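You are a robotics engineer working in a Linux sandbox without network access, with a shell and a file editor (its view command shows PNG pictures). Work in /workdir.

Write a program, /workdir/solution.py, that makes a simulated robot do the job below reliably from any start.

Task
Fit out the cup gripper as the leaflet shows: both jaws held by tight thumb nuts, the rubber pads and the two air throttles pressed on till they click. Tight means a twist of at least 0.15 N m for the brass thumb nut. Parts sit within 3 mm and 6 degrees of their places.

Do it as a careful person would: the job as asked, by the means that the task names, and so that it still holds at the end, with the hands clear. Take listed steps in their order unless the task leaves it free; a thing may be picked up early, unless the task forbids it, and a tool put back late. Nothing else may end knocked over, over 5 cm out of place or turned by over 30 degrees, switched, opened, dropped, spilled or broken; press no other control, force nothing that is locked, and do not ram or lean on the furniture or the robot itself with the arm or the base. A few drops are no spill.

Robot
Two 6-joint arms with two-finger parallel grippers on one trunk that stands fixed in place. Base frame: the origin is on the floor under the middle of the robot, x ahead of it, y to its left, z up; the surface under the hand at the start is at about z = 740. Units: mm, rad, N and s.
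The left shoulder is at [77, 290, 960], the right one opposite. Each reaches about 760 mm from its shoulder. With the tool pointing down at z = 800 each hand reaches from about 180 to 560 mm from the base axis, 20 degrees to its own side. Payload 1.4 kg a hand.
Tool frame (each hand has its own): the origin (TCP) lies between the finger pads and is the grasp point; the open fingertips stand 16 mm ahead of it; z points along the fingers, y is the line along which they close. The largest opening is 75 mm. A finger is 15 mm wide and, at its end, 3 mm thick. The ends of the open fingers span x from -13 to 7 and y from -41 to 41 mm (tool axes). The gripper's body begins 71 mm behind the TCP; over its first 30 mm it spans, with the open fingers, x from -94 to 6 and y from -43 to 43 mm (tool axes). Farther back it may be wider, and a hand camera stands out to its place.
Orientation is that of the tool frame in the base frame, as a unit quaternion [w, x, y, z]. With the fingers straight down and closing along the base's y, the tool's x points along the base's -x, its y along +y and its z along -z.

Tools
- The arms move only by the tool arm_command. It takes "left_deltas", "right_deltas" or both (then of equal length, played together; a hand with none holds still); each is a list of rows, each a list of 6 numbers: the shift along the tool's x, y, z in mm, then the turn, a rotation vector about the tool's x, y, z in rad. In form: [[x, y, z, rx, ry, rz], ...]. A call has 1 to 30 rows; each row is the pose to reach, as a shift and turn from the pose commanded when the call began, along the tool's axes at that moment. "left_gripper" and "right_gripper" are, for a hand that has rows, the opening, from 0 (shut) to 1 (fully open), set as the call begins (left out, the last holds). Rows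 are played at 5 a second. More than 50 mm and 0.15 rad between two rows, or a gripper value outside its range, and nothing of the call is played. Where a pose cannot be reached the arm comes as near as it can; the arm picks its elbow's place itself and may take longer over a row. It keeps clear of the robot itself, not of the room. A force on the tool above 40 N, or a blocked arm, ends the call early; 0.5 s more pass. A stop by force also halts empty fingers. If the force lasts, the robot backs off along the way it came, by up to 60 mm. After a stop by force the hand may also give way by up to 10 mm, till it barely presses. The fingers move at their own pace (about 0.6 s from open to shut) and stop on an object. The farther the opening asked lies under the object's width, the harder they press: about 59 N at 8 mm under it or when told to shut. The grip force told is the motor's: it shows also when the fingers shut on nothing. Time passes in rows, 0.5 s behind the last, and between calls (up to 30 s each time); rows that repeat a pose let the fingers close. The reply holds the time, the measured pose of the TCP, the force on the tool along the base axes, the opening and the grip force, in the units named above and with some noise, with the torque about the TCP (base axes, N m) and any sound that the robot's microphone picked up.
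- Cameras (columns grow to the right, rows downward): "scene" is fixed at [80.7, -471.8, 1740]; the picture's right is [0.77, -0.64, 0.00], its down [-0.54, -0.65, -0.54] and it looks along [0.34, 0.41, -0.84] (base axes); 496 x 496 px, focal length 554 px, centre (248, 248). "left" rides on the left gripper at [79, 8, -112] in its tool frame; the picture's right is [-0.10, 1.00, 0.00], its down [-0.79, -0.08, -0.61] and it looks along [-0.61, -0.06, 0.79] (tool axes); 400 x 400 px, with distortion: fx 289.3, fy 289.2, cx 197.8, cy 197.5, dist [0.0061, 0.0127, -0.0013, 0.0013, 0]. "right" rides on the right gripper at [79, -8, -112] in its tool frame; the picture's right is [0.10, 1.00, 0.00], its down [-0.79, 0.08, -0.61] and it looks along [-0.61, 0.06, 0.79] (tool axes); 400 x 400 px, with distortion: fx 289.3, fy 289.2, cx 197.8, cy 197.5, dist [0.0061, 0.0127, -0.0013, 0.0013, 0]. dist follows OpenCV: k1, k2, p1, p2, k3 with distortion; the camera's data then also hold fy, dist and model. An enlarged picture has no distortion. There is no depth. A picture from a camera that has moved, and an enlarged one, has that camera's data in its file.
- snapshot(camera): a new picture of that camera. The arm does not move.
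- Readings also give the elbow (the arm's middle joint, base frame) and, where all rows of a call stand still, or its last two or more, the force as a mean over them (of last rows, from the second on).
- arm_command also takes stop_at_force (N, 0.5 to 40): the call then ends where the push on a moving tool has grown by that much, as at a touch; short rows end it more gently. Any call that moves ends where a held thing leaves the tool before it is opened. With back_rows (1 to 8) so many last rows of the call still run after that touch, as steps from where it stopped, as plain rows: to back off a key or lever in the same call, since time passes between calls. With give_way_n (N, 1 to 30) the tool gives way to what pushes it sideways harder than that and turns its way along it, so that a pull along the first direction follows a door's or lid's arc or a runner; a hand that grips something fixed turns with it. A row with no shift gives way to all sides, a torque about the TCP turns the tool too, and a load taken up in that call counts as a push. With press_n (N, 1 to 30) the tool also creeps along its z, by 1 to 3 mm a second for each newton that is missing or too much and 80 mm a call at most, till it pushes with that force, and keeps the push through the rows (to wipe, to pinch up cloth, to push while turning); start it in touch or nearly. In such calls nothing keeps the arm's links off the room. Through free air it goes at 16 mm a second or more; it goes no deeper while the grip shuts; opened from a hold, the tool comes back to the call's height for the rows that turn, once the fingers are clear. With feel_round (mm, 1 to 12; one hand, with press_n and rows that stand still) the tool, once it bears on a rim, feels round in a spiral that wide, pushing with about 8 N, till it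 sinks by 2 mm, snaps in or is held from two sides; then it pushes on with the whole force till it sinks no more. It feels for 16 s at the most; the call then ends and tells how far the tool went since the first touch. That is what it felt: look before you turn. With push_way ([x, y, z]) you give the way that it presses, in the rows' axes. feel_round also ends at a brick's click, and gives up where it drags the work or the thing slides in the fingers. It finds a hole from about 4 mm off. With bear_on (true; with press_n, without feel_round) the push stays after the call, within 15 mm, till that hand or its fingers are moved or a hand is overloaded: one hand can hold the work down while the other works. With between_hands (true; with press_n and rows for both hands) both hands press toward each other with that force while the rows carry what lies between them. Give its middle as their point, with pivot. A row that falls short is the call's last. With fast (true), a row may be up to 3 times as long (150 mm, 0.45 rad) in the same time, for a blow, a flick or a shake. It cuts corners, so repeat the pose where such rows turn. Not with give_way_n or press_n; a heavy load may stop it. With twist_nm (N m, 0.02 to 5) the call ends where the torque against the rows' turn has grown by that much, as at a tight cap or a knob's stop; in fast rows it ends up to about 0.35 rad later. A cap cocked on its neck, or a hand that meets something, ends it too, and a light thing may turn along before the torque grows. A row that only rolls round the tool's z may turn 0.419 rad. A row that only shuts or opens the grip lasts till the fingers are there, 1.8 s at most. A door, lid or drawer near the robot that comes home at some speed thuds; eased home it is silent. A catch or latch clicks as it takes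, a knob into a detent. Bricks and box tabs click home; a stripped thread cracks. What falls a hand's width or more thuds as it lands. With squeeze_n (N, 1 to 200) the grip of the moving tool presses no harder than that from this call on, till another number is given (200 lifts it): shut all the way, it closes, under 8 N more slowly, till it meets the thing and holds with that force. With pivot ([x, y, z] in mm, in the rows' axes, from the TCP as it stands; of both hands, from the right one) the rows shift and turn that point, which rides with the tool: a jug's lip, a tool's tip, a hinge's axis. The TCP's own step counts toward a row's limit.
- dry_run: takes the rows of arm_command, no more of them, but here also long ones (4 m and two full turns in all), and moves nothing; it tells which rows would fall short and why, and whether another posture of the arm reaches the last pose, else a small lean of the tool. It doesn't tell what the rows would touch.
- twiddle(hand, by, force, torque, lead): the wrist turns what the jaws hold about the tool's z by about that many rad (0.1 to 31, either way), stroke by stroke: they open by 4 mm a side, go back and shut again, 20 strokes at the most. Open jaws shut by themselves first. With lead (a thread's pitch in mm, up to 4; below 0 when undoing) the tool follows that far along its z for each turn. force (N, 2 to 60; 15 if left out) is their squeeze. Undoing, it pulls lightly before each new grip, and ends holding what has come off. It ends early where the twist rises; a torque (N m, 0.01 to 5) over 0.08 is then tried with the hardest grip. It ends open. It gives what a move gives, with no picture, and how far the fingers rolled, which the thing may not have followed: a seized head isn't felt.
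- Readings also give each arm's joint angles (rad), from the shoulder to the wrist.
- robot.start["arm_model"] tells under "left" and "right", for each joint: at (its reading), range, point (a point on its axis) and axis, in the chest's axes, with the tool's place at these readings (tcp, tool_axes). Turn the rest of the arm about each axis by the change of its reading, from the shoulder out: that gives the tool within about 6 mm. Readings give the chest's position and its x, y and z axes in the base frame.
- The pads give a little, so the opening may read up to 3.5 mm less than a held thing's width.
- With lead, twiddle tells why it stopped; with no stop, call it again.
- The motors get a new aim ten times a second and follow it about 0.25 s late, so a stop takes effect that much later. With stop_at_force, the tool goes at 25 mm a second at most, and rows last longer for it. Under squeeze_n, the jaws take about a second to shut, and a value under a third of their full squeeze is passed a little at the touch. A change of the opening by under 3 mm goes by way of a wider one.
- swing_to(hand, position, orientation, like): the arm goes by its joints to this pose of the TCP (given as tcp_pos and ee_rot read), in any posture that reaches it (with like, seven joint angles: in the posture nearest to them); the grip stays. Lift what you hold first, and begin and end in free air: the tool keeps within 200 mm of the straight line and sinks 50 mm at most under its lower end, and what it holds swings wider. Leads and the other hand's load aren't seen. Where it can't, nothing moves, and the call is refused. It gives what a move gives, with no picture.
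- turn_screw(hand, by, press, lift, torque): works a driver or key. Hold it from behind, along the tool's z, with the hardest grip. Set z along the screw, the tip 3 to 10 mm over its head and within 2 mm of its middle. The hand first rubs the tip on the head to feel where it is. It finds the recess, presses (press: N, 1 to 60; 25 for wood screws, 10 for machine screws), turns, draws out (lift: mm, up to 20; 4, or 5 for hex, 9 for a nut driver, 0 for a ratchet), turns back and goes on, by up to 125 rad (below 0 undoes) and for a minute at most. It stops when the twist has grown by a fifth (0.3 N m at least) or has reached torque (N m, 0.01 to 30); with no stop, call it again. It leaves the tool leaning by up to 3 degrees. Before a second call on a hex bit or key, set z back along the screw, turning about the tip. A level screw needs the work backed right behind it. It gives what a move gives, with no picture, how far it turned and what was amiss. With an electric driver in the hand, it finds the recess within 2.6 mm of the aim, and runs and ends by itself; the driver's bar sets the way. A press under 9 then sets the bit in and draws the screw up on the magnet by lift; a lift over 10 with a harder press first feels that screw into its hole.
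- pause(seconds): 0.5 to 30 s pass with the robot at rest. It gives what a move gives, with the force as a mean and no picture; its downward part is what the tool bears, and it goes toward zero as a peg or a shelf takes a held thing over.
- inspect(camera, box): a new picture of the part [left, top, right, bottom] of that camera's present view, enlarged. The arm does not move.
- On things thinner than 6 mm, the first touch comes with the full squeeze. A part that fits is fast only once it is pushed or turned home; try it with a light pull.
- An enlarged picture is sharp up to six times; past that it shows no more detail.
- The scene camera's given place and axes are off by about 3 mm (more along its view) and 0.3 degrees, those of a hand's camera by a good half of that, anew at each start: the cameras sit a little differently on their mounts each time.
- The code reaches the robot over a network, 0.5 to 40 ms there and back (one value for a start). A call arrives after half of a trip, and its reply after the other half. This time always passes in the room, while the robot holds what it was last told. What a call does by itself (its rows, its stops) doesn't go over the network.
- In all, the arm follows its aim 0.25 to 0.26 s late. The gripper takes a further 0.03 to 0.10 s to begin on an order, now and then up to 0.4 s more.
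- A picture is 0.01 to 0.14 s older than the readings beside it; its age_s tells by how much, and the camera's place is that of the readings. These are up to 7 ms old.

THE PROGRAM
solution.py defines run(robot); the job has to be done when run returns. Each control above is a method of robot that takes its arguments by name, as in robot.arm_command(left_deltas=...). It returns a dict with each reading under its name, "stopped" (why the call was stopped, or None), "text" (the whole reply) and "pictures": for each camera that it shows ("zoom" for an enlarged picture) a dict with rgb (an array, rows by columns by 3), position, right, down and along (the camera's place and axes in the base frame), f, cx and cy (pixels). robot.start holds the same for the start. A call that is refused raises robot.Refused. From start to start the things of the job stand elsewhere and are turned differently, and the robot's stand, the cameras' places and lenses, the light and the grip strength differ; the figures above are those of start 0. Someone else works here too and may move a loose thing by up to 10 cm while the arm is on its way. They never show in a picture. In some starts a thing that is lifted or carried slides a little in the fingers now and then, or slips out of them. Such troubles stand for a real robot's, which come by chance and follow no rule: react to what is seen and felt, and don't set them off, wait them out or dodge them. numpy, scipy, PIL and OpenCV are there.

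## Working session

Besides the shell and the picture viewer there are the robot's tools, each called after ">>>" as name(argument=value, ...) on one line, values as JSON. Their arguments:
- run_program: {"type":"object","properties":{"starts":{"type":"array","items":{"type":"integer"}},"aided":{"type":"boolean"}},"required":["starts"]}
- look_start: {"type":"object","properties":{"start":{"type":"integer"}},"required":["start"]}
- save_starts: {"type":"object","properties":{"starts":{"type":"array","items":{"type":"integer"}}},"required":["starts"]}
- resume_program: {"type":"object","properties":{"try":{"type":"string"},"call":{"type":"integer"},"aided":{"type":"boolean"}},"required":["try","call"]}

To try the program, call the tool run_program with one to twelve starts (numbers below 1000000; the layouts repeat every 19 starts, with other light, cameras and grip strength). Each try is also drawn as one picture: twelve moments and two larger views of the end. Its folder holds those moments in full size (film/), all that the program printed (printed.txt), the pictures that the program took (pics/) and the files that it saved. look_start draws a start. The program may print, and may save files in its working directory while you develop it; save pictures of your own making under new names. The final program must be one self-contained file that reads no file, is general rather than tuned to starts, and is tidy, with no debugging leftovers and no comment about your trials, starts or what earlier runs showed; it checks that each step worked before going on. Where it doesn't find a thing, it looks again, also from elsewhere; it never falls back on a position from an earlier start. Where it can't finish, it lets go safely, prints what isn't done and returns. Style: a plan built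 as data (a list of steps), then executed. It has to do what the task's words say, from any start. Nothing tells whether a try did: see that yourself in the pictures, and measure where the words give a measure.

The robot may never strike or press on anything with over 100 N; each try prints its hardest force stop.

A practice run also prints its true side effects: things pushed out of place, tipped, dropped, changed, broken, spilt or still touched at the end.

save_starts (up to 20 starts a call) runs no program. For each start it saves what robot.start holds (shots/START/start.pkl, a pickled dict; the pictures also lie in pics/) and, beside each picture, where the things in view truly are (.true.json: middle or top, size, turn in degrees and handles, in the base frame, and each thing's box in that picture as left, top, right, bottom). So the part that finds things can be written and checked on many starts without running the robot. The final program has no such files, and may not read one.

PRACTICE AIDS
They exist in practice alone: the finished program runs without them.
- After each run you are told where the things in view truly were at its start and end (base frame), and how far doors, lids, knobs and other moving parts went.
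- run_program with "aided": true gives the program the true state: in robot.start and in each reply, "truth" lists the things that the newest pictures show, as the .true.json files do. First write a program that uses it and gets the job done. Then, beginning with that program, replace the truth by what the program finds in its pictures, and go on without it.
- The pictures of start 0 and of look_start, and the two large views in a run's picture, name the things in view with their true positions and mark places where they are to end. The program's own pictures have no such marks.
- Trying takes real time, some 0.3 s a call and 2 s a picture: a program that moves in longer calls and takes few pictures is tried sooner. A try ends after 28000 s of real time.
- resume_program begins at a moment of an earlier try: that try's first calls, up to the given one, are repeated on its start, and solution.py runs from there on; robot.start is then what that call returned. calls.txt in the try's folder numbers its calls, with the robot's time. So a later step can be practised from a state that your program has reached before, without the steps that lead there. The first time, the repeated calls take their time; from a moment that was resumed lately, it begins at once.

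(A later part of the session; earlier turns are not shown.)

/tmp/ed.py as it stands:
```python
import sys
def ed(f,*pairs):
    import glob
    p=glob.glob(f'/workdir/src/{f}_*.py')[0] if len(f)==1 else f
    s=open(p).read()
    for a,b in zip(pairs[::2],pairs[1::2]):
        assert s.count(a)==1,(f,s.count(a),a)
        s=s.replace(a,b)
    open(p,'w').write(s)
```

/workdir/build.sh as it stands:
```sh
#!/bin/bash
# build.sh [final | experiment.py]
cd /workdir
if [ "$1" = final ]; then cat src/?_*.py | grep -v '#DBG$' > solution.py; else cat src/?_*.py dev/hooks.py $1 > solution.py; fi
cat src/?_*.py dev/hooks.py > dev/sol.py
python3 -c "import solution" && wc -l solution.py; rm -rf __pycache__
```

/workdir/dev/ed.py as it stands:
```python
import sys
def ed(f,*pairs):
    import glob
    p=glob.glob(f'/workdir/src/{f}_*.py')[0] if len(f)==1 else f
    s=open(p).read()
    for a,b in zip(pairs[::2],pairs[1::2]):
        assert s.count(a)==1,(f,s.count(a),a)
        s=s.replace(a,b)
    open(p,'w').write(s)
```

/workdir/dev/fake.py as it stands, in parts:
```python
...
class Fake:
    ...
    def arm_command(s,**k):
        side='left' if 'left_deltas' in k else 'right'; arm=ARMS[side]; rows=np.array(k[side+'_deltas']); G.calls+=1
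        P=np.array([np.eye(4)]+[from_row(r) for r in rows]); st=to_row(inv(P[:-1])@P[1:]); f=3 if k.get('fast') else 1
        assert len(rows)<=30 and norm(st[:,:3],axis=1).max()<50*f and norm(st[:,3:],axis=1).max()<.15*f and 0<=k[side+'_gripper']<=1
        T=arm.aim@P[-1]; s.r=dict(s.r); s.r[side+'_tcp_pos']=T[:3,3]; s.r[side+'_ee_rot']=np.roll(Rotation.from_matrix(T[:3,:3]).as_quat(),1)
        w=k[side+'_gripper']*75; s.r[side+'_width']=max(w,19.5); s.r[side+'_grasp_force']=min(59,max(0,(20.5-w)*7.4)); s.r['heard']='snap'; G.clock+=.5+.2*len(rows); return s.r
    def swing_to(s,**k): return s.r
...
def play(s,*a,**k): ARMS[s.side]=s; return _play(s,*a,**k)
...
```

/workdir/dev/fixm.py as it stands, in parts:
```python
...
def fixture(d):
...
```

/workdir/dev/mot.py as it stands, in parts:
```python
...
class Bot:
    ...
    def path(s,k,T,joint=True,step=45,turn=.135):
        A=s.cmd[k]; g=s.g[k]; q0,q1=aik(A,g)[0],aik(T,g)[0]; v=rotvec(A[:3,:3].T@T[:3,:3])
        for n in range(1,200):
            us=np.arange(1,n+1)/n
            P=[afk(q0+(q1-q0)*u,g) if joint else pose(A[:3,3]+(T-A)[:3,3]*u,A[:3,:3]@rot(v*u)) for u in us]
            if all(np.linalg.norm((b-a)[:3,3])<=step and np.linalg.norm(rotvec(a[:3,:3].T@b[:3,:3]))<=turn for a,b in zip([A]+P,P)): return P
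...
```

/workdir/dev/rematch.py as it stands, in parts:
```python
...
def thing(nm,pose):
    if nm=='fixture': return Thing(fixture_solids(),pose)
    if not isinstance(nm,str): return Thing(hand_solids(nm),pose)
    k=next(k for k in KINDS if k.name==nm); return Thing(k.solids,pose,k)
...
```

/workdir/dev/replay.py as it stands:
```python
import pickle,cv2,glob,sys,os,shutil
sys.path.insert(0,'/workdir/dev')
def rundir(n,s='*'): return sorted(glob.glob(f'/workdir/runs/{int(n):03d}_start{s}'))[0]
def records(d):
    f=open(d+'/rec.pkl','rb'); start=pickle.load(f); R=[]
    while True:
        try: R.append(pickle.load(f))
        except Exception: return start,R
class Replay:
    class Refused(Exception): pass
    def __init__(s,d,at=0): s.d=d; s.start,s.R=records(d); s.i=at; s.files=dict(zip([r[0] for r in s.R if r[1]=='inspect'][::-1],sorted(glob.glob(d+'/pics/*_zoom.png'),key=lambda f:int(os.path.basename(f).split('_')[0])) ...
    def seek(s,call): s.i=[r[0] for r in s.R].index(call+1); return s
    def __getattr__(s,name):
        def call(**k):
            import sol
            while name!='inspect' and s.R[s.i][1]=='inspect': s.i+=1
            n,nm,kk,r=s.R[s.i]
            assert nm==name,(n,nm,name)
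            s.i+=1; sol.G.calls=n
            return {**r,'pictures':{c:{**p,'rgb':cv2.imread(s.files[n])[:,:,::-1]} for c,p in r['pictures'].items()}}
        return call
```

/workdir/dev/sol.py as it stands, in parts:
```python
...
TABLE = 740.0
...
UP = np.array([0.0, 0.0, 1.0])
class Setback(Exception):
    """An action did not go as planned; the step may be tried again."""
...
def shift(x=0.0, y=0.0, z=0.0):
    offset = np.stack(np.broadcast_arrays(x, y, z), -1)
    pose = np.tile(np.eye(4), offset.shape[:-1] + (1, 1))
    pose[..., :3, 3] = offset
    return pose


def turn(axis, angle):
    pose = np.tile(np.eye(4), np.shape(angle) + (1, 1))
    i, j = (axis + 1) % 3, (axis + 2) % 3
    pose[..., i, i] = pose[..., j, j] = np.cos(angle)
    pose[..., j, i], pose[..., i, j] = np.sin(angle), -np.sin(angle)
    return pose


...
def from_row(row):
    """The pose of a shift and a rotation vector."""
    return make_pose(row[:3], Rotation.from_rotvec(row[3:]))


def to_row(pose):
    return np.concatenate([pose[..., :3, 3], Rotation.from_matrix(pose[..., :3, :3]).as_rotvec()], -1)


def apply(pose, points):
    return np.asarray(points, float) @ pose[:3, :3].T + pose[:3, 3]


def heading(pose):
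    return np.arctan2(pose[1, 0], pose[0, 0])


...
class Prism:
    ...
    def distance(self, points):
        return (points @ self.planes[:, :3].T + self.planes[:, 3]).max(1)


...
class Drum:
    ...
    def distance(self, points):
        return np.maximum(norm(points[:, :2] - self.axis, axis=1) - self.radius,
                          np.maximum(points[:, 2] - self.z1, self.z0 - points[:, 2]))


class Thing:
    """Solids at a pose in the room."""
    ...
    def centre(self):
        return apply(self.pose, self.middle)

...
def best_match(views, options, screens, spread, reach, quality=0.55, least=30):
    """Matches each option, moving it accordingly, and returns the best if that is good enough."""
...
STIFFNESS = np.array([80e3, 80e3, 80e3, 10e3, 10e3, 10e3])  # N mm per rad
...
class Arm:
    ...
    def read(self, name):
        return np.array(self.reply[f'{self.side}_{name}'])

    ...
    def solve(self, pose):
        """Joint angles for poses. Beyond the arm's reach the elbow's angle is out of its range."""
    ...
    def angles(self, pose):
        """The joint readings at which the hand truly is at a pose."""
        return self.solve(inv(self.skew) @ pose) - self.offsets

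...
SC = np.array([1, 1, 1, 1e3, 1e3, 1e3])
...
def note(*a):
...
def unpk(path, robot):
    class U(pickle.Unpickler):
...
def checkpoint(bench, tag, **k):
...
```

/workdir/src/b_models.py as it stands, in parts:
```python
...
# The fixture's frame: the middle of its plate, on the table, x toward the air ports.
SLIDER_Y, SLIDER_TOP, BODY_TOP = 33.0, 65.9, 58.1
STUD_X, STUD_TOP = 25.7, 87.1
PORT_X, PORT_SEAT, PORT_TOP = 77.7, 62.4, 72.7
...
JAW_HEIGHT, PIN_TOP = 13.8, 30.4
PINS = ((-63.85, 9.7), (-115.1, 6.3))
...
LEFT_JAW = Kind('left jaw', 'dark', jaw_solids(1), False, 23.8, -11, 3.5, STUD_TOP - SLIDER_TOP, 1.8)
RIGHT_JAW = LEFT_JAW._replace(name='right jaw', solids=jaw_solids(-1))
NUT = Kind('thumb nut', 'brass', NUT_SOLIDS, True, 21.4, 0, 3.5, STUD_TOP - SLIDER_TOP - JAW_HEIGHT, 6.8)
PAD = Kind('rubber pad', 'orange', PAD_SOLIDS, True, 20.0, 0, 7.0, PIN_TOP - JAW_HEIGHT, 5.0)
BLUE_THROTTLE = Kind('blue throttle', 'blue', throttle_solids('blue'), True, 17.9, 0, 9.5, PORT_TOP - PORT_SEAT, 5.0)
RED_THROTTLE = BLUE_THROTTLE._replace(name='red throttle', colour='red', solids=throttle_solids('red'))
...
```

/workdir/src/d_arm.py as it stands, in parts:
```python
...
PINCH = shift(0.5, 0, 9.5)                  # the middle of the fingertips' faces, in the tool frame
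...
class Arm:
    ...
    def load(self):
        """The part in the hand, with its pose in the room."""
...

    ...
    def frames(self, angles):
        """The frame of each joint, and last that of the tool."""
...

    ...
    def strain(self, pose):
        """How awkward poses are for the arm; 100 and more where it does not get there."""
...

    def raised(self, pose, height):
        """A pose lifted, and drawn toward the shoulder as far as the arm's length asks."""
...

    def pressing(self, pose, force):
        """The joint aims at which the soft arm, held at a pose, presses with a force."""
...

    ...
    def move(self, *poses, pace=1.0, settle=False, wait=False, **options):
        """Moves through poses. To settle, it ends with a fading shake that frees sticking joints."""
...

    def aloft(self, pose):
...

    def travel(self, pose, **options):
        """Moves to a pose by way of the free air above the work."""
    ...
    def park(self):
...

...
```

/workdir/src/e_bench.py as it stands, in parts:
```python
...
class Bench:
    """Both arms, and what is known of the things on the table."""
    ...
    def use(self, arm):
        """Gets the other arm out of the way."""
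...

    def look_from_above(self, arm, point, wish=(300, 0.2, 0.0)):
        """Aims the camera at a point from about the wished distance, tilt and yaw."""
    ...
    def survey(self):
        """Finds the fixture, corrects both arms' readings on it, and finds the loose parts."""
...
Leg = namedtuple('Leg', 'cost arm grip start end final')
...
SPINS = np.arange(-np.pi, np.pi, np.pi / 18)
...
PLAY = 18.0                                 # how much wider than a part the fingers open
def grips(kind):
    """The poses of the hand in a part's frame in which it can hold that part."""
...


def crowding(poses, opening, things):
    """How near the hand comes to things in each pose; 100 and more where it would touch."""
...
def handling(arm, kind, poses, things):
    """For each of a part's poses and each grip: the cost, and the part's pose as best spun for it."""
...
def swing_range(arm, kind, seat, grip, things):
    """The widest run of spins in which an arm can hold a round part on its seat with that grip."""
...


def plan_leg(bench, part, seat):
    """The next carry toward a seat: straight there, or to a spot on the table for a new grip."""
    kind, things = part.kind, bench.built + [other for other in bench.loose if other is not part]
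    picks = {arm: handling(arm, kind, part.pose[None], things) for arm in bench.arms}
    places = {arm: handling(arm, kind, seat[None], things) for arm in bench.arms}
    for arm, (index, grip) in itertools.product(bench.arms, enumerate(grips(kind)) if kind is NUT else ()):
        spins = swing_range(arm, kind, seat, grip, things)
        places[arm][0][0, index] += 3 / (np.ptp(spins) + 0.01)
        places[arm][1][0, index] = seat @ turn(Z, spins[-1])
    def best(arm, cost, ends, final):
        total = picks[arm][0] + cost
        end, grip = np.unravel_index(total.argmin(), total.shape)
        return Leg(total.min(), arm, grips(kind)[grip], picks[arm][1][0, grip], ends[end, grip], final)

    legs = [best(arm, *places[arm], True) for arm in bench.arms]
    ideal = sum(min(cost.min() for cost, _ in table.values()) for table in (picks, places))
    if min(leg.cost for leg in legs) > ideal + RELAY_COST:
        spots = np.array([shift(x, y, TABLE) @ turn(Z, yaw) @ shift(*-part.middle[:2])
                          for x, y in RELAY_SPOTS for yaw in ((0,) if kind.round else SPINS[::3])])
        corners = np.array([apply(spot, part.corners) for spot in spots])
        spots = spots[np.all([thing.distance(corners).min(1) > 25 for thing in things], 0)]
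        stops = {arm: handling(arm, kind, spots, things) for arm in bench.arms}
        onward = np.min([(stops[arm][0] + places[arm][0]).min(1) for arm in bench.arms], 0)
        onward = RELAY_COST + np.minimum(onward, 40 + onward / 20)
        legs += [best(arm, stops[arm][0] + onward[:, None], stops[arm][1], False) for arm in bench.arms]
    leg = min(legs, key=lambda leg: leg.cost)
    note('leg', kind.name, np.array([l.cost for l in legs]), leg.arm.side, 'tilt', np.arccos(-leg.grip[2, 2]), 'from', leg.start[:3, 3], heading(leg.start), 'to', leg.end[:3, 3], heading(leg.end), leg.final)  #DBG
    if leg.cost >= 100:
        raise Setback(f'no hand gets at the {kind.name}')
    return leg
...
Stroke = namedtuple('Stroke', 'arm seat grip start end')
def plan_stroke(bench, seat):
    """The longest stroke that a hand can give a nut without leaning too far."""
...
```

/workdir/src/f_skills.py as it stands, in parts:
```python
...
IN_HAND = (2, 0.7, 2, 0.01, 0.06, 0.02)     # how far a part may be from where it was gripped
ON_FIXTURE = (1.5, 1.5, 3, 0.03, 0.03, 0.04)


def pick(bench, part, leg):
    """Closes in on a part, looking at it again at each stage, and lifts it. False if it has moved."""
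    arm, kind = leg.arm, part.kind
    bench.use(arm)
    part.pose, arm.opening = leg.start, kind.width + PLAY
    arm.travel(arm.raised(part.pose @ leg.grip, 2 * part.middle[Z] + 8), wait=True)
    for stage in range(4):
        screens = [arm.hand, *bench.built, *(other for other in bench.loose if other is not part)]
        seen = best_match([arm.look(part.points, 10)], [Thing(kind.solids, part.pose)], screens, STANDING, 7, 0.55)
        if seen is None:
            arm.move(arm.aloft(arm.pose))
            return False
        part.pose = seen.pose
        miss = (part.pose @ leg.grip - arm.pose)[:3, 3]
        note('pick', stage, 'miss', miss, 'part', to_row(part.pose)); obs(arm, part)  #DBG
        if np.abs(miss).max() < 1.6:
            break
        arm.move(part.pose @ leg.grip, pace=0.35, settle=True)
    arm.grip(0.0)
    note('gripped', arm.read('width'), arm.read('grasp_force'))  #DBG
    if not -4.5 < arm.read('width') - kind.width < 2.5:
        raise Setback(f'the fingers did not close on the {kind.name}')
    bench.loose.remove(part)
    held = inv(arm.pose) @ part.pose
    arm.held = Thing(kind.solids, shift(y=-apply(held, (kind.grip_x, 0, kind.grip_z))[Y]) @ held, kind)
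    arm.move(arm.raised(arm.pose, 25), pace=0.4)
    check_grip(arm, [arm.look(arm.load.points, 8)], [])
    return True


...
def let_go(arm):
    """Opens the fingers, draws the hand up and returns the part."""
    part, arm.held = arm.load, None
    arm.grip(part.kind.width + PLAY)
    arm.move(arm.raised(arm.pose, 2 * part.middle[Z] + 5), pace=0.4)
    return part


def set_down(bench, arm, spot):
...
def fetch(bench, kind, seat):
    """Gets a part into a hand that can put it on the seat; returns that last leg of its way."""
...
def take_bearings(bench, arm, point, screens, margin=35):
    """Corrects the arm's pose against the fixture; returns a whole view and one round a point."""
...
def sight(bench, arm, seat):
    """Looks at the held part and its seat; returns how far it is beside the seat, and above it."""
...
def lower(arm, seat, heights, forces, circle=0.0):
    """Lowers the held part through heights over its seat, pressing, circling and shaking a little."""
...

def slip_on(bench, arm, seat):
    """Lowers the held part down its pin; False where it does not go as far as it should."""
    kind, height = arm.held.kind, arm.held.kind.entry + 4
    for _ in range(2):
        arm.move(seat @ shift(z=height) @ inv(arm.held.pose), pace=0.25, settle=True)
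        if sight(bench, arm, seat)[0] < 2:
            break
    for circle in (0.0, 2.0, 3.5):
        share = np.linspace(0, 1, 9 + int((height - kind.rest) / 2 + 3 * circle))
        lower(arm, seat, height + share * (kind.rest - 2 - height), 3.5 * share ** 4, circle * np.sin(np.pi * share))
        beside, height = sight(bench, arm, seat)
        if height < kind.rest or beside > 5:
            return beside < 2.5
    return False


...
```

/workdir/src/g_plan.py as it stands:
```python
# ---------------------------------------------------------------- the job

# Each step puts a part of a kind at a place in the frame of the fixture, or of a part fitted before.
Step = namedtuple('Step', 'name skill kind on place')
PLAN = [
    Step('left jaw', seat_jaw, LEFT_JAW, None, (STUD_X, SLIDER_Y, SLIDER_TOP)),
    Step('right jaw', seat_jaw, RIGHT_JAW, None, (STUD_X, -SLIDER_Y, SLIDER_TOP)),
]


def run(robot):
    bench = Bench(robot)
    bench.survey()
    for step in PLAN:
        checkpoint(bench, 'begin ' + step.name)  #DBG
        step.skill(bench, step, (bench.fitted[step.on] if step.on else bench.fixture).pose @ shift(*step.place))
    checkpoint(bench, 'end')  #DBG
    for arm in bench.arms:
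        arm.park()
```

```bash
cd /workdir; cat runs/019*/notes.txt | grep -v bearings | cut -c1-150 | awk '/CHECKPOINT/{f=1} f||!/swing/||NR%9==0'
```

```text
[178 186s] found thumb nut [ 450.68 -278.72  746.32] -0.01
[181 186s] leg thumb nut [14.18  6.68] right tilt 0.703 from [ 450.42 -278.73  739.32] -0.01 to [586.96  -7.31 819.7 ] 1.231 True
[183 191s] pick 0 miss [ -0.81  -0.3  -24.92] part [ 451.32 -278.27  739.61    0.      0.01    0.01]
[185 194s] pick 1 miss [ 0.55  0.26 -0.03] part [ 451.39 -277.88  739.45    0.      0.01    0.01]
[186 196s] gripped 20.8 58.9
[188 197s] held 0.818 0.825 [ 1.22 -0.07 -0.14 -1.19 -5.89 -0.02]
[191 202s] held 0.682 0.662 [-0.    0.   -0.    0.    0.54 -0.  ]
[191 202s] sight [-4.13 -1.92 19.53 -1.3   9.94 -9.94] F [7.  3.4 0.2]
[194 206s] held 0.669 0.665 [-0.   -0.   -0.02 -0.   -0.97 -0.  ]
[194 206s] sight [-1.04  0.09 11.33 13.24 19.97 -0.22] F [10.7  2.9 -0.4]
[195 209s] lower 4.8 3.5 [ -1.16  -0.17   7.48   7.61   3.26 -11.07] F [3.7 1.2 4.7]
[197 209s] held 0.688 0.791 [-0.71  0.54  0.19  4.93 19.74 -0.38]
[197 209s] sight [-0.24  0.4   6.2  -6.57  4.32 -8.18] F [3.7 1.2 4.7]
[198 210s] lower 6.203 0.0 [-1.37 -0.84  6.89 -4.4   5.65  2.07] F [-6.  -2.5 -0.3]
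[201 215s] stroke right 0.83 1.396 -0.349
[208 223s] GAP 6.103 jaw [ -0.56   0.45 -13.85   0.93   2.32  -1.57]
[209 226s] swing -0.349 [ 0.05 -0.08  0.05] [-5.3 -4.9  0.5] 20.6 10.4 [-1.12  0.23  4.93  5.62  7.    6.31]
[218 254s] swing 1.396 [-0.01 -0.04  0.  ] [-8.6 -2.3 -0.8] 30.3 0.1 [ 0.95  0.14  6.06 -8.17 -1.46 -1.41]
[225 266s] GAP 4.156 jaw [ -0.54   0.47 -13.86   0.29   3.48  -3.59]
[229 278s] swing 1.396 [ 0.   -0.05 -0.03] [-7.3 -2.1 -0.2] 30.4 0.1 [ 1.21  0.38  5.44 -2.68  4.23 -2.35]
[238 305s] swing -0.349 [0.02 0.02 0.02] [-4.3 -4.6  0.1] 20.4 11.4 [ 1.19  0.81  4.74  5.73 -7.48  0.84]
[242 308s] GAP 2.23 jaw [ -0.55   0.52 -13.85   0.99   2.77  -2.75]
[249 330s] swing -0.349 [-0.02 -0.05  0.03] [-4.5 -4.2 -0.2] 20.6 12.4 [ 0.4   0.96  4.31  8.84 -1.55  2.45]
[257 345s] GAP 0.45 jaw [ -0.52   0.46 -13.97   0.47   2.4   -2.4 ]
[257 345s] CHECKPOINT near
[258 348s] swing -0.349 [ 0.02 -0.04  0.07] [-2.9 -2.6  1.5] 20.6 8.9 [ 0.65  1.12  3.28  7.83 -2.19 10.71]
[259 351s] swing 1.396 [-0.03 -0.01 -0.07] [-1.4  1.1 -0.5] 30.8 0.1 [ 1.84  0.25  1.38 -7.79 -4.36  2.22]
[260 354s] swing -0.349 [0.03 0.01 0.09] [-7.9 -6.7  0.7] 20.9 15.1 [-0.58  0.66  0.76  1.66  1.31  8.4 ]
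[261 357s] swing 1.396 [-0.02 -0.01 -0.03] [-0.5  0.9  0.8] 29.7 0.0 [ 1.42  0.76  1.78 -7.43 -3.58 -2.38]
[262 360s] swing -0.349 [ 0.04 -0.04  0.08] [-4.2 -4.1 -0.4] 21.1 15.5 [-0.75  0.8   1.95  4.18  3.57 11.66]
[263 363s] swing 1.396 [-0.01 -0.01 -0.02] [-1.4 -0.4  0.2] 30.1 0.1 [ 1.42  0.74  1.54 -9.13  1.33 -2.84]
[266 364s] GAP 0.254 jaw [ -0.57   0.36 -13.93   0.06   3.37  -2.25]
[267 366s] swing 0.824 [0.   0.03 0.06] [ 6.3  2.4 -0.7] 30.1 0.0 [-0.11 -0.77 -2.32 -1.61 -2.54  3.93]
[268 367s] grip [0.06 0.03 0.04]
[270 368s] swing 0.674 [0.04 0.   0.09] [ 0.8 -0.3  0.6] 20.7 9.1 [ 0.28  1.31 -3.02  6.21  1.56 11.19]
[272 370s] swing 0.524 [ 0.06 -0.1   0.16] [-4.5 -2.8  0.2] 20.7 10.7 [ 0.17  1.89 -3.31 -0.71  3.79 16.42]
[274 371s] swing 0.374 [ 0.   -0.01  0.13] [ 0.3 -1.   0.2] 20.8 16.0 [-0.39  1.59 -2.8  -0.36  2.11 20.78]
[276 372s] open [ 0.   -0.02  0.07]
[279 373s] GAP 0.223 jaw [  0.15   0.27 -13.93   1.78   0.79 -10.16]
[280 375s] swing 0.824 [ 0.05 -0.03 -0.04] [-1.   0.2 -0.1] 29.9 0.1 [ 2.36  3.08  1.97 -4.23 -6.26  2.38]
[281 376s] grip [-0.1  -0.08  0.  ]
[283 377s] swing 0.674 [-0.03  0.    0.02] [1.6 0.8 1.3] 20.2 20.2 [ 1.91  0.39  2.31 -2.74 -9.78  8.3 ]
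[285 379s] swing 0.524 [ 0.   -0.1   0.16] [-2.6 -1.6 -0.1] 20.1 19.2 [ 1.99 -0.94  2.21 -4.11 -7.91 13.56]
[287 380s] swing 0.374 [0.05 0.   0.28] [-2.6 -2.4 -0.2] 20.6 21.5 [ 1.47  0.68  2.22 -4.18 -8.04 21.7 ]
[289 381s] open [0.01 0.03 0.01]
[292 382s] GAP 0.288 jaw [  0.17   0.25 -13.88   1.09   1.73  -8.97]
[293 384s] swing 0.824 [ 0.04 -0.01  0.  ] [-0.3 -0.6  0.9] 30.5 0.1 [  2.16   1.29   4.53  -1.41 -14.04  -2.46]
[294 385s] grip [-0.07 -0.05 -0.08]
[296 386s] swing 0.674 [-0.1   0.05  0.16] [4.8 1.6 2.3] 20.8 27.7 [  2.14   0.69   5.13  -0.68 -11.1   11.19]
[298 388s] swing 0.524 [-0.01 -0.06  0.06] [0.2 0.3 0. ] 20.3 24.6 [  2.    -1.58   5.24  -1.83 -10.18   9.69]
[300 389s] swing 0.374 [-0.06  0.01  0.24] [ 1.4 -1.   0. ] 20.4 25.8 [  2.93   0.94   4.76   1.28 -14.31  24.38]
[302 390s] open [-0.03 -0.02  0.05]
[305 391s] GAP 0.268 jaw [  0.16   0.24 -13.91   0.69   1.71  -9.55]
[306 393s] swing 0.824 [ 0.03 -0.04 -0.03] [-6.6 -2.4  0.2] 30.1 0.1 [ 1.45  1.33  1.5  -6.86 -5.66 -0.03]
[307 394s] grip [0.03 0.06 0.03]
[309 396s] swing 0.674 [-0.08 -0.07  0.13] [ 2.7  0.5 -0.8] 20.3 33.6 [  2.71  -0.21   2.37  -8.   -13.04  19.26]
[311 397s] swing 0.524 [0.01 0.12 0.13] [2.1 0.9 0.3] 20.3 30.5 [ 1.59  0.04  2.22 -4.81 -3.63 13.61]
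[313 398s] swing 0.374 [0.08 0.   0.49] [-3.7 -3.9  0.4] 20.2 31.7 [  2.07   0.34   1.58  -6.42 -10.84  26.38]
[315 400s] open [-0.01 -0.02  0.08]
[318 400s] GAP 0.255 jaw [  0.25   0.29 -13.93   1.2    1.19  -9.81]
[319 402s] swing 0.824 [ 0.01 -0.06 -0.03] [-7.  -3.2  0.9] 30.4 0.1 [ 2.1   1.26  2.62 -2.1  -9.78  4.61]
[320 403s] grip [-0.02  0.03 -0.02]
[322 405s] swing 0.674 [-0.15 -0.02  0.38] [1.9 0.  2. ] 20.8 59.1 [  3.13  -0.25   2.58 -15.49 -15.01  43.22]
[324 406s] swing 0.524 [-0.04 -0.1   0.41] [ 0.3 -1.1  2.7] 20.7 58.8 [  3.34  -0.23   2.46 -16.35  -9.71  44.67]
[326 407s] swing 0.374 [-0.09  0.01  0.27] [ 0.7 -0.9  0.4] 19.9 58.9 [  1.62  -0.17   2.77 -13.87 -10.51  26.91]
[328 408s] open [-0.02 -0.04  0.05]
[331 409s] GAP 0.242 jaw [  0.22   0.29 -13.92   1.42   0.65 -10.87]
[331 409s] cpu 9.281 {'arm_command': 614, 'inspect': 57}
```

```bash
cd /workdir && cat /tmp/t5.py; cat > /tmp/t5.py <<'EOF'
import sys; sys.path.insert(0,'/workdir/dev')
import replay
s,R=replay.records(replay.rundir(sys.argv[1],sys.argv[2])); last=None
for n,name,k,r in R:
    for t in r.get('truth',[]):
        if sys.argv[3] in t.get('name','') and t.get('middle',t.get('centre'))[2]>800:
            v=(t.get('middle',t.get('centre')),t.get('yaw',t.get('turn')))
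            if v!=last and n>=int(sys.argv[4]): print(n,*v,end=' | ')
            last=v
print(t)
EOF
python3 /tmp/t5.py 19 0 nut 190; python3 /tmp/t5.py 18 0 nut 255
```

```text
import sys; sys.path.insert(0,'dev')
import replay
s,R=replay.records(replay.rundir(sys.argv[1],sys.argv[2]))
last=None
for n,name,k,r in R:
    if name=='inspect':
        t=[(t['centre'],t['yaw'],t['tilt'],{a:b for a,b in t.items() if a not in('name','centre','yaw','tilt','size','foot_top_z','box')}) for t in r.get('truth',[]) if 'nut' in t['name'] and t['centre'][2]>800]
        if t!=last: print(n,t)
        last=t
192 [588.0, -13.0, 835.0] 71.0 | 194 [588.0, -13.0, 834.0] 71.0 | 195 [588.0, -13.0, 833.0] 70.0 | 198 [588.0, -13.0, 833.0] 71.0 | 199 [588.0, -13.0, 833.0] -8.0 | 209 [588.0, -13.0, 832.0] -108.0 | 211 [588.0, -13.0, 832.0] 151.0 | 213 [588.0, -13.0, 832.0] 51.0 | 215 [588.0, -13.0, 832.0] -46.0 | 217 [588.0, -13.0, 831.0] -146.0 | 219 [588.0, -13.0, 831.0] 114.0 | 221 [588.0, -13.0, 831.0] 14.0 | 226 [588.0, -13.0, 831.0] -84.0 | 228 [588.0, -13.0, 830.0] 178.0 | 230 [588.0, -13.0, 830.0] 77.0 | 232 [588.0, -13.0, 830.0] -23.0 | 234 [588.0, -13.0, 829.0] -121.0 | 236 [588.0, -13.0, 829.0] 142.0 | 238 [588.0, -13.0, 829.0] 39.0 | 243 [588.0, -13.0, 829.0] -62.0 | 245 [588.0, -13.0, 828.0] -162.0 | 247 [588.0, -13.0, 828.0] 105.0 | 249 [588.0, -13.0, 828.0] 4.0 | 251 [588.0, -13.0, 827.0] -96.0 | 253 [588.0, -13.0, 827.0] 166.0 | 258 [588.0, -13.0, 827.0] 71.0 | 260 [588.0, -13.0, 827.0] 59.0 | 262 [588.0, -13.0, 827.0] 58.0 | 272 [588.0, -13.0, 827.0] 53.0 | 274 [588.0, -13.0, 827.0] 49.0 | 300 [588.0, -13.0, 827.0] 48.0 | 313 [588.0, -13.0, 827.0] 46.0 | 322 [588.0, -13.0, 827.0] 40.0 | 324 [588.0, -13.0, 827.0] 37.0 | {'name': 'gripper leaflet', 'centre': [797.0, -100.0, 873.0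], 'size': [420.0, 193.0, 265.0], 'yaw': -96.0, 'tilt': 0, 'foot_top_z': [740.0, 1005.0]}
255 [588.0, -13.0, 828.0] 115.0 | 257 [588.0, -13.0, 828.0] 40.0 | 259 [588.0, -13.0, 828.0] -39.0 | 261 [588.0, -13.0, 827.0] -118.0 | 265 [588.0, -13.0, 827.0] 161.0 | 269 [588.0, -13.0, 827.0] 82.0 | 273 [588.0, -13.0, 827.0] 49.0 | 277 [588.0, -13.0, 827.0] 46.0 | 285 [588.0, -13.0, 827.0] 43.0 | 297 [588.0, -13.0, 827.0] 42.0 | 298 [588.0, -13.0, 827.0] 43.0 | 301 [588.0, -13.0, 827.0] 41.0 | 309 [588.0, -13.0, 827.0] 40.0 | {'name': 'gripper leaflet', 'centre': [797.0, -100.0, 873.0], 'size': [420.0, 193.0, 265.0], 'yaw': -96.0, 'tilt': 0, 'foot_top_z': [740.0, 1005.0]}
```

```bash
cd /workdir && cat > /tmp/t10.py <<'EOF'
import sys; sys.path.insert(0,'/workdir/dev')
from sol import *
import replay
d=replay.rundir(19,0); R=replay.Replay(d); c=unpk(d+'/ck/257.pkl',R); st=c['stroke']; arm=st.arm
for n,name,k,r in R.R:
    if n>257 and name=='arm_command':
        arm.aim=arm.aim@from_row(np.array(k['right_deltas'][-1])); arm.reply=r
        if arm.read('grasp_force')<3: continue
        P=arm.pose; dq=(arm.angles(st.seat@turn(Z,-.01)@inv(st.seat)@P)-arm.angles(P))/.01
        tau=STIFFNESS*(arm.solve(arm.aim)-arm.solve(arm.reading))/1e3
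        M=arm.read('torque')+np.cross((P-st.seat)[:3,3]/1e3,arm.read('force'))
        print(n,'read',arm.read('torque')[2],'axis %.2f'%M[2],'lag %.2f'%(tau@dq),tau,dq, [k for k in r if 'mean' in k])
EOF
python3 /tmp/t10.py
```

```text
258 read 0.07 axis 0.09 lag 3.08 [ 0.14  1.2  -1.05  0.13 -0.09  0.12] [ 0.1   0.79 -1.63  1.57 -0.58  1.18] []
260 read 0.09 axis 0.16 lag 1.54 [-0.01  0.62 -0.51  0.04 -0.06  0.08] [ 0.1   0.81 -1.67  1.6  -0.57  1.19] []
262 read 0.08 axis 0.12 lag 2.36 [ 0.07  0.99 -0.79  0.05 -0.11  0.1 ] [ 0.1   0.8  -1.65  1.58 -0.58  1.19] []
268 read 0.04 axis 0.04 lag 0.17 [ 0.09 -0.19  0.01 -0.03 -0.11  0.01] [ 0.18 -0.18  0.39 -0.46 -0.84  0.87] ['left_mean force', 'right_mean force']
270 read 0.09 axis 0.09 lag 0.30 [ 0.11 -0.43  0.4  -0.03 -0.13  0.04] [ 0.19 -0.09  0.21 -0.25 -0.87  0.83] []
272 read 0.16 axis 0.17 lag 0.19 [-0.06 -0.47  0.45 -0.04 -0.11  0.11] [ 0.2  -0.01  0.02 -0.04 -0.88  0.81] []
274 read 0.13 axis 0.14 lag 0.29 [ 0.07 -0.13 -0.13  0.02 -0.16  0.15] [ 0.2   0.07 -0.14  0.15 -0.88  0.82] []
281 read 0.0 axis 0.01 lag -0.21 [-0.2   0.46  0.07  0.06  0.12  0.01] [ 0.18 -0.16  0.36 -0.42 -0.85  0.85] ['left_mean force', 'right_mean force']
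283 read 0.02 axis 0.02 lag 0.09 [-0.01  0.36  0.14  0.03 -0.06  0.06] [ 0.19 -0.09  0.19 -0.23 -0.88  0.81] []
285 read 0.16 axis 0.16 lag 0.26 [ 0.26  0.22  0.45 -0.01 -0.1   0.14] [ 0.2  -0.01  0.03 -0.04 -0.89  0.8 ] []
287 read 0.28 axis 0.29 lag 0.34 [ 0.13  0.45 -0.01  0.04 -0.14  0.2 ] [ 0.19  0.07 -0.15  0.16 -0.89  0.81] []
294 read -0.08 axis -0.08 lag -0.63 [-0.23  1.04 -0.65  0.14  0.13 -0.02] [ 0.18 -0.16  0.35 -0.41 -0.86  0.84] ['left_mean force', 'right_mean force']
296 read 0.16 axis 0.16 lag 0.18 [ 0.04  0.7   0.43 -0.04 -0.1   0.07] [ 0.19 -0.09  0.19 -0.24 -0.88  0.81] []
298 read 0.06 axis 0.06 lag 0.25 [ 0.36  0.72  0.46 -0.05 -0.09  0.11] [ 0.2  -0.02  0.04 -0.04 -0.9   0.8 ] []
300 read 0.24 axis 0.24 lag 0.43 [ 0.29  0.66  0.12  0.06 -0.2   0.2 ] [ 0.2   0.06 -0.13  0.14 -0.89  0.8 ] []
307 read 0.03 axis 0.03 lag -0.32 [-0.05  0.54 -0.38  0.12  0.04  0.01] [ 0.18 -0.16  0.36 -0.42 -0.86  0.85] ['left_mean force', 'right_mean force']
309 read 0.13 axis 0.13 lag 0.29 [ 0.11  0.21  0.28  0.05 -0.12  0.18] [ 0.19 -0.09  0.19 -0.23 -0.88  0.81] []
311 read 0.13 axis 0.13 lag 0.20 [ 0.08  0.17  0.78 -0.08 -0.08  0.13] [ 0.2  -0.    0.01 -0.03 -0.89  0.8 ] []
313 read 0.49 axis 0.51 lag 0.45 [ 0.21  0.33 -0.16  0.1  -0.16  0.26] [ 0.2   0.07 -0.15  0.16 -0.89  0.8 ] []
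320 read -0.02 axis -0.02 lag -0.05 [-0.16  0.29  0.3   0.04  0.11  0.04] [ 0.18 -0.16  0.35 -0.42 -0.85  0.85] ['left_mean force', 'right_mean force']
322 read 0.38 axis 0.38 lag 0.72 [ 0.3   0.09  0.52  0.04 -0.26  0.41] [ 0.19 -0.09  0.21 -0.26 -0.88  0.81] []
324 read 0.41 axis 0.41 lag 0.68 [ 0.32 -0.1   1.05 -0.03 -0.25  0.45] [ 0.19 -0.01  0.03 -0.06 -0.89  0.8 ] []
326 read 0.27 axis 0.28 lag 0.44 [ 0.09  0.58 -0.18  0.07 -0.1   0.3 ] [ 0.2   0.07 -0.16  0.16 -0.89  0.81] []
```

```bash
cd /workdir/dev && python3 - <<'EOF'
from ed import ed
ed('e',"""        spots = np.array([shift(x, y, TABLE) @ turn(Z, yaw) @ shift(*-part.middle[:2])
                          for x, y in RELAY_SPOTS for yaw in ((0,) if kind.round else SPINS[::3])])
        corners = np.array([apply(spot, part.corners) for spot in spots])
        spots = spots[np.all([thing.distance(corners).min(1) > 25 for thing in things], 0)]
""","""        spots = free_spots(part, things)
""","""def plan_leg(""","""def free_spots(part, things):
    \"\"\"Poses on the table between the arms in which a part stands clear of other things.\"\"\"
    spots = np.array([shift(x, y, TABLE) @ turn(Z, yaw) @ shift(*-part.middle[:2])
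                      for x, y in RELAY_SPOTS for yaw in ((0,) if part.kind.round else SPINS[::3])])
    corners = np.array([apply(spot, part.corners) for spot in spots])
    return spots[np.all([thing.distance(corners).min(1) > 25 for thing in things], 0)]


def plan_hold(bench, kind, pose, things):
    \"\"\"The best hold on a part that stays where it is.\"\"\"
    legs = []
    for arm in bench.arms:
        (costs,), (spun,) = handling(arm, kind, pose[None], things)
        best = costs.argmin()
        legs.append(Leg(costs[best], arm, grips(kind)[best], spun[best], spun[best], True))
    leg = min(legs, key=lambda leg: leg.cost)
    if leg.cost >= 100:
        raise Setback(f'no hand gets at the {kind.name}')
    return leg


def plan_leg(""")
s=open('../src/f_skills.py').read()
a=s.index('def slip_on'); 
s=s[:a]+'''def line_up(bench, arm, seat):
    """Brings the held part to just above the pin that it goes on."""
    sight(bench, arm, seat)
    if arm.strain(seat @ inv(arm.held.pose)) > 108:
        raise Setback(f'the {arm.held.kind.name} has slid too far in the fingers')
    for _ in range(2):
        arm.move(seat @ shift(z=arm.held.kind.entry + 4) @ inv(arm.held.pose), pace=0.25, settle=True)
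        if sight(bench, arm, seat)[0] < 2:
            break


def slip_on(bench, arm, seat):
    """Lowers the held part down its pin; False where it does not go as far as it should."""
    rest, height = arm.held.kind.rest, (arm.load.pose - seat)[Z, 3]
    for circle in (0.0, 2.0, 3.5):
        share = np.linspace(0, 1, 9 + int(max(height - rest, 0) / 2 + 3 * circle))
        lower(arm, seat, height + share * (rest - 2 - height), NUDGE * share ** 4, circle * np.sin(np.pi * share))
        beside, height = sight(bench, arm, seat)
        if height < rest or beside > 5:
            return beside < 2.5
    return False


def straddle(bench, arm, pose, opening, height):
    """Brings the open fingers down from a height to a pose astride something on the fixture."""
    bench.use(arm)
    arm.opening = opening
    go = arm.move if norm((arm.pose - pose)[:2, 3]) < 25 and not arm.adrift else arm.travel
    go(arm.raised(pose, height), wait=True)
    take_bearings(bench, arm, apply(pose @ PINCH, (0, 0, 0)), [])
    arm.move(pose, pace=0.3, settle=True)


def bring(bench, step, seat):
    """Puts the step's part on its pin, still held; returns the arm and the seat as spun for it."""
    kind, part = step.kind, bench.fitted.get(step.name)
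    if part:
        leg = plan_hold(bench, kind, part.pose, [thing for thing in bench.built if thing is not part])
        arm, seat = leg.arm, seat @ turn(Z, heading(inv(seat) @ leg.end) * kind.round)
        straddle(bench, arm, leg.start @ leg.grip, kind.width + PLAY, 2 * part.middle[Z] + 8)
        arm.grip(0.0)
        arm.held, arm.heard = Thing(kind.solids, inv(arm.pose) @ leg.start, kind), ''
        del bench.fitted[step.name]
    else:
        leg = fetch(bench, kind, seat)
        arm, seat, arm.heard = leg.arm, leg.end, ''
        arm.travel(arm.raised(seat @ inv(arm.held.pose), kind.entry + 14), wait=True)
        line_up(bench, arm, seat)
    for _ in range(3):
        if slip_on(bench, arm, seat) or CLICK in arm.heard:
            return arm, seat
        arm.move(arm.raised(arm.pose, kind.entry + 14 - (arm.load.pose - seat)[Z, 3]), pace=0.25, wait=True)
        line_up(bench, arm, seat)
    raise Setback(f'the {kind.name} does not go on')


def measure(bench, arm, views, part, spread):
    """Finds a part on the fixture anew."""
    screens = [arm.hand, *(thing for thing in bench.built if thing is not part)]
    seen = best_match(views, [Thing(part.solids, part.pose)], screens, spread, 5, 0.45)
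    if seen is None:
        raise Setback(f'the {part.kind.name} is not where it was put')
    part.pose = seen.pose


def leave(bench, arm, seat, force, spread, tolerance):
    """Stops pressing with that force, lets go of the part, and checks that it sits on its seat."""
    lower(arm, seat, 0, np.linspace(force - 1, 0, int(force)))
    part = let_go(arm)
    part.pose = seat
    measure(bench, arm, take_bearings(bench, arm, seat[:3, 3] + 12 * UP, [part]), part, spread)
    note('seated', to_row(inv(seat) @ part.pose) * SC)  #DBG
    if norm((part.pose - seat)[:3, 3]) > tolerance:
        raise Setback(f'the {part.kind.name} does not sit right')
    return part


# ---------------------------------------------------------------- jaws, pads and throttles

ON_PIN = (0.7, 0.7, 3, 0.02, 0.02, 0.01)    # how far fitted parts may be from where they belong
ON_SLIDER = (0.5, 0.7, 0.7, 0.003, 0.003, 0.05)
LONGEST_LEAD = 100.0                        # an aim farther beyond the hand counts as a blocked arm


def seat_jaw(bench, step, seat):
    """Sets a jaw on its slider's stud and dowel."""
    bench.fitted[step.name] = leave(bench, *bring(bench, step, seat), NUDGE, ON_SLIDER, 2.5)


def straighten(bench, jaw, seat):
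    """Turns a loose jaw into line by closing the fingers on its outer pin where that belongs."""
    x, y = PINS[-1]
    leg = plan_hold(bench, PAD, seat @ shift(x, y if jaw.kind is LEFT_JAW else -y), bench.built)
    arm, pose = leg.arm, leg.end @ leg.grip
    straddle(bench, arm, pose, 36, 25)
    arm.grip(6)
    arm.move(pose, settle=True)
    arm.grip(36)
    arm.move(arm.raised(pose, 25), pace=0.4)


def press_on(bench, step, seat):
    """Presses a pad or a throttle on, ever harder, till it clicks."""
    arm, seat = bring(bench, step, seat)
    give = norm((arm.frames(arm.pressing(arm.pose, -UP))[-1] - arm.reading)[:3, 3])
    force, most = NUDGE, min(16.0, LONGEST_LEAD / give)
    while CLICK not in arm.heard and force < most:
        lower(arm, seat, 0, np.minimum(force + np.linspace(0.6, 3, 5), most))
        force = min(force + 3, most)
    bench.fitted[step.name] = leave(bench, arm, seat, force, ON_PIN, 2.5 if CLICK in arm.heard else 0.8)
    bench.fast.append(bench.fitted[step.name])


# ---------------------------------------------------------------- thumb nuts

PITCH = 1.0
TIGHT = 0.3                                 # N m: twice what is asked, as the reading holds friction too
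ASKEW = 0.025                               # a jaw that is turned by more than this is set straight
LIGHT_GRIP, LET_GO = NUT.width - 2.6, NUT.width + 9


def swing(stroke, start, end, opening, gap, hop=0.0):
    """Sets the fingers and swings the hand round a nut, rising by `hop` on the way."""
    arm, phase = stroke.arm, np.linspace(0, np.pi, int(4 + 3 * abs(end - start)))
    spins, heights = start + (end - start) * (1 - np.cos(phase)) / 2, gap - 1.5 + hop * np.sin(phase)
    arm.opening = opening
    arm.play(arm.angles(stroke.seat @ turn(Z, spins) @ shift(z=heights) @ stroke.grip), fast=True)
    note('swing', end, arm.read('torque'), arm.read('force'), arm.read('width'), arm.read('grasp_force'), to_row(inv(stroke.seat @ turn(Z, end)) @ arm.pose @ inv(stroke.grip)) * SC)  #DBG


def start_nut(bench, step, seat):
    """Sets a nut on the stud and gives it a first turn, so that the thread takes."""
    arm, spun = bring(bench, step, seat)
    gap, grip = (arm.load.pose - seat)[Z, 3], inv(arm.held.pose)
    lower(arm, spun, gap, np.linspace(NUDGE - 1, 0, 3))
    end = np.clip(swing_range(arm, NUT, spun, grip, [])[0], -1.4, -0.4)
    swing(Stroke(arm, spun, grip, 0, end), 0, end, 0, gap - 1.5)
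    nut = let_go(arm)
    nut.pose = seat @ shift(z=gap)
    return nut


def gauge(bench, stroke, nut, jaw):
    """Looks at a nut and the jaw under it; returns the gap between them."""
    stroke.arm.rest()
    views = take_bearings(bench, stroke.arm, nut.centre, [])
    measure(bench, stroke.arm, views[1:], nut, (0.3, 0.3, 3, 0.003, 0.003, 0.003))
    gap = (nut.pose - stroke.seat)[Z, 3]
    nut.pose, jaw.pose = stroke.seat @ shift(z=gap), stroke.seat @ shift(z=-JAW_HEIGHT)
    measure(bench, stroke.arm, views, jaw, ON_SLIDER)
    note('GAP', gap, 'jaw', to_row(inv(stroke.seat) @ jaw.pose) * SC)  #DBG
    return gap


def run_down(bench, stroke, nut, jaw, until):
    """Turns a nut with a light grip, stroke by stroke, till the gap under it is down to `until`."""
    advance = PITCH * (stroke.start - stroke.end) / (2 * np.pi)
    straddle(bench, stroke.arm, nut.pose @ turn(Z, stroke.start) @ stroke.grip, LET_GO + 6, 20)
    for _ in range(10):
        gap = gauge(bench, stroke, nut, jaw)
        if gap <= until + 0.15:
            return
        for gap in np.arange(gap, max(until, gap - 2), -advance):
            swing(stroke, stroke.start, stroke.end, LIGHT_GRIP, gap)
            swing(stroke, stroke.end, stroke.start, LET_GO, gap, hop=10)
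        nut.pose = stroke.seat @ shift(z=gap - advance)
    raise Setback('the thumb nut does not run down')


def tighten(stroke):
    """Turns a nut home with a light grip, then on by small steps with a firm one till it is tight."""
    arm, middle = stroke.arm, (stroke.start + stroke.end) / 2
    for _ in range(12):
        swing(stroke, stroke.start, stroke.end, LIGHT_GRIP, 0)
        swing(stroke, stroke.end, middle + 0.25, LET_GO, 0.5, hop=8)
        arm.grip(0.0)
        twists = [0.0]
        for spin in middle + 0.25 - 0.07 * np.arange(1, 10):
            arm.play([arm.angles(stroke.seat @ turn(Z, spin) @ stroke.grip)])
            twists.append(arm.read('torque')[Z])
            if min(twists[-2:]) >= TIGHT or (len(twists) > 3 and max(twists) < TIGHT / 2):
                break
        arm.grip(LET_GO)
        note('twists', np.array(twists))  #DBG
        if sorted(twists)[-2] >= 0.9 * TIGHT:
            return
        swing(stroke, spin, stroke.start, LET_GO, 0, hop=8)
    raise Setback('the thumb nut does not get tight')


def screw_on(bench, step, seat):
    """Runs a thumb nut down its stud and tightens it, with the jaw under it in line."""
    if step.name not in bench.fitted:
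        bench.fitted[step.name] = start_nut(bench, step, seat)
    nut, jaw, stroke = bench.fitted[step.name], bench.fitted[step.jaw], plan_stroke(bench, seat)
    note('stroke', stroke.arm.side, np.arccos(-stroke.grip[2, 2]), stroke.start, stroke.end)  #DBG
    run_down(bench, stroke, nut, jaw, 0.7)
    for _ in range(3):
        if abs(heading(inv(seat) @ jaw.pose)) > ASKEW:
            straighten(bench, jaw, seat)
            run_down(bench, stroke, nut, jaw, 0.7)
    checkpoint(bench, 'near', stroke=stroke)  #DBG
    tighten(stroke)
    stroke.arm.move(stroke.arm.raised(stroke.arm.pose, 20), pace=0.4)
    if gauge(bench, stroke, nut, jaw) > 1.2:
        raise Setback('the thumb nut has jammed above the jaw')
    bench.fast += [jaw, nut]


# ---------------------------------------------------------------- after a setback

def free_hands(bench):
    """Sets down what a hand still holds, and lifts the hands clear of the work."""
    for arm in bench.arms:
        if arm.held and arm.read('width') < 4:
            lost, arm.held = arm.load, None
            lost.pose = shift(*lost.centre[:2], TABLE) @ shift(*-lost.middle[:2])
            bench.loose.append(lost)
        if arm.held and CLICK not in arm.heard:
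            arm.move(arm.aloft(arm.pose), pace=0.4)
            things = bench.built + bench.loose
            spots = (free_spots(arm.held, things)[:, None] @ turn(Z, SPINS if arm.held.kind.round else [0])).reshape(-1, 4, 4)
            hands = spots @ inv(arm.held.pose)
            set_down(bench, arm, spots[np.argmin(arm.strain(hands) + crowding(hands, arm.held.kind.width + PLAY, things))])
        arm.held = None
        arm.grip(max(arm.opening, 40.0))
        arm.move(arm.aloft(arm.pose), pace=0.4)


def look_at_seat(bench, step, seat):
    """Notes whether the step's part has been left on its pin."""
    bench.fitted.pop(step.name, None)
    arm = bench.arms[int(seat[Y, 3] < 0)]
    bench.look_from_above(arm, seat[:3, 3], (250, 0.6, 0))
    options = [Thing(step.kind.solids, seat @ shift(z=z), step.kind) for z in np.arange(0, step.kind.entry, 5)]
    views = take_bearings(bench, arm, seat[:3, 3] + 15 * UP, options[:1], 50)
    part = best_match(views, options, [arm.hand, *bench.built], (1, 1, 3, 0.03, 0.03, 0.05), 5, 0.6)
    note('on seat', part and to_row(inv(seat) @ part.pose) * SC)  #DBG
    if part:
        bench.fitted[step.name] = part


'''
s=s.replace("ON_FIXTURE = (1.5, 1.5, 3, 0.03, 0.03, 0.04)\n","NUDGE = 3.5                                 # the force that slips a part down its pin\nCLICK = 'snap'\n")
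open('../src/f_skills.py','w').write(s)
ed('f',"    bench.loose.remove(part)\n    held =","    bench.loose.remove(part)\n    arm.heard = ''\n    held =","arm, seat, arm.heard = leg.arm, leg.end, ''","arm, seat = leg.arm, leg.end",
"    arm.move(arm.raised(arm.pose, 2 * part.middle[Z] + 5), pace=0.4)\n","    arm.move(arm.raised(arm.pose, 2 * part.middle[Z] + 5), pace=0.4, wait=True)\n")
open('../src/g_plan.py','w').write('''# ---------------------------------------------------------------- the job

# A step fits a part of a kind at a place on the fixture; a pad's place is given on its jaw.
Step = namedtuple('Step', 'name skill kind place jaw', defaults=[None])
PLAN = [
    Step('left jaw', seat_jaw, LEFT_JAW, (STUD_X, SLIDER_Y, SLIDER_TOP)),
    Step('right jaw', seat_jaw, RIGHT_JAW, (STUD_X, -SLIDER_Y, SLIDER_TOP)),
    Step('left thumb nut', screw_on, NUT, (STUD_X, SLIDER_Y, SLIDER_TOP + JAW_HEIGHT), 'left jaw'),
    Step('right thumb nut', screw_on, NUT, (STUD_X, -SLIDER_Y, SLIDER_TOP + JAW_HEIGHT), 'right jaw'),
    Step('right inner pad', press_on, PAD, (PINS[0][X], -PINS[0][Y], JAW_HEIGHT), 'right jaw'),
    Step('right outer pad', press_on, PAD, (PINS[1][X], -PINS[1][Y], JAW_HEIGHT), 'right jaw'),
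    Step('left inner pad', press_on, PAD, (*PINS[0], JAW_HEIGHT), 'left jaw'),
    Step('left outer pad', press_on, PAD, (*PINS[1], JAW_HEIGHT), 'left jaw'),
    Step('blue throttle', press_on, BLUE_THROTTLE, (PORT_X, SLIDER_Y, PORT_SEAT)),
    Step('red throttle', press_on, RED_THROTTLE, (PORT_X, -SLIDER_Y, PORT_SEAT)),
]
ATTEMPTS = 6


def persist(robot, bench, action):
    """Runs an action, freeing the hands and trying again after each setback; True if it got done."""
    for attempt in range(ATTEMPTS):
        try:
            if attempt:
                free_hands(bench)
            action(attempt > 0)
            return True
        except (Setback, robot.Refused) as setback:
            print(f'Setback: {setback}')
            note('SETBACK', setback, [(f.name, f.lineno) for f in traceback.extract_tb(setback.__traceback__)][2:])  #DBG
    return False


def carry_out(bench, step, again):
    checkpoint(bench, 'begin ' + step.name)  #DBG
    seat = (bench.fitted[step.jaw] if step.kind is PAD else bench.fixture).pose @ shift(*step.place)
    if again:
        look_at_seat(bench, step, seat)
    step.skill(bench, step, seat)


def run(robot):
    bench, left = Bench(robot), list(PLAN)
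    if persist(robot, bench, lambda again: bench.survey()):
        while left and persist(robot, bench, lambda again: carry_out(bench, left[0], again)):
            left.pop(0)
    checkpoint(bench, 'end')  #DBG
    persist(robot, bench, lambda again: withdraw(bench))
    print('Not done: ' + ', '.join(step.name for step in left) if left else 'The cup gripper is fitted out.')
''')
ed('f','''def look_at_seat''','''def withdraw(bench):
    free_hands(bench)
    for arm in bench.arms:
        arm.park()


def look_at_seat''')
ed('b',"SLIDER_Y, SLIDER_TOP, BODY_TOP = 33.0, 65.9, 58.1","SLIDER_Y, SLIDER_TOP, BODY_TOP = 33.0, 65.9, 58.1")
EOF
cd /workdir; sed -i "s/s.r\['heard'\]='snap';/s.r['heard']='snap'; s.r[side+'_torque']=[0,0,.35];/" dev/fake.py; ./build.sh; python3 dev/fake.py 0;  python3 dev/fake.py 3
```

```text
1473 solution.py
begin left jaw 37; begin right jaw 61; begin left thumb nut 110; near 215; begin right thumb nut 224; near 330; begin right inner pad 339; begin right outer pad 366; begin left inner pad 388; begin left outer pad 410; begin blue throttle 434; begin red throttle 482; end 507; The cup gripper is fitted out.
ok 367 calls 515 s 136 pictures
begin left jaw 38; begin right jaw 89; begin left thumb nut 140; near 249; begin right thumb nut 258; near 377; begin right inner pad 386; begin right outer pad 412; begin left inner pad 435; begin left outer pad 459; begin blue throttle 483; begin red throttle 530; end 556; The cup gripper is fitted out.
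ok 401 calls 564 s 140 pictures
```

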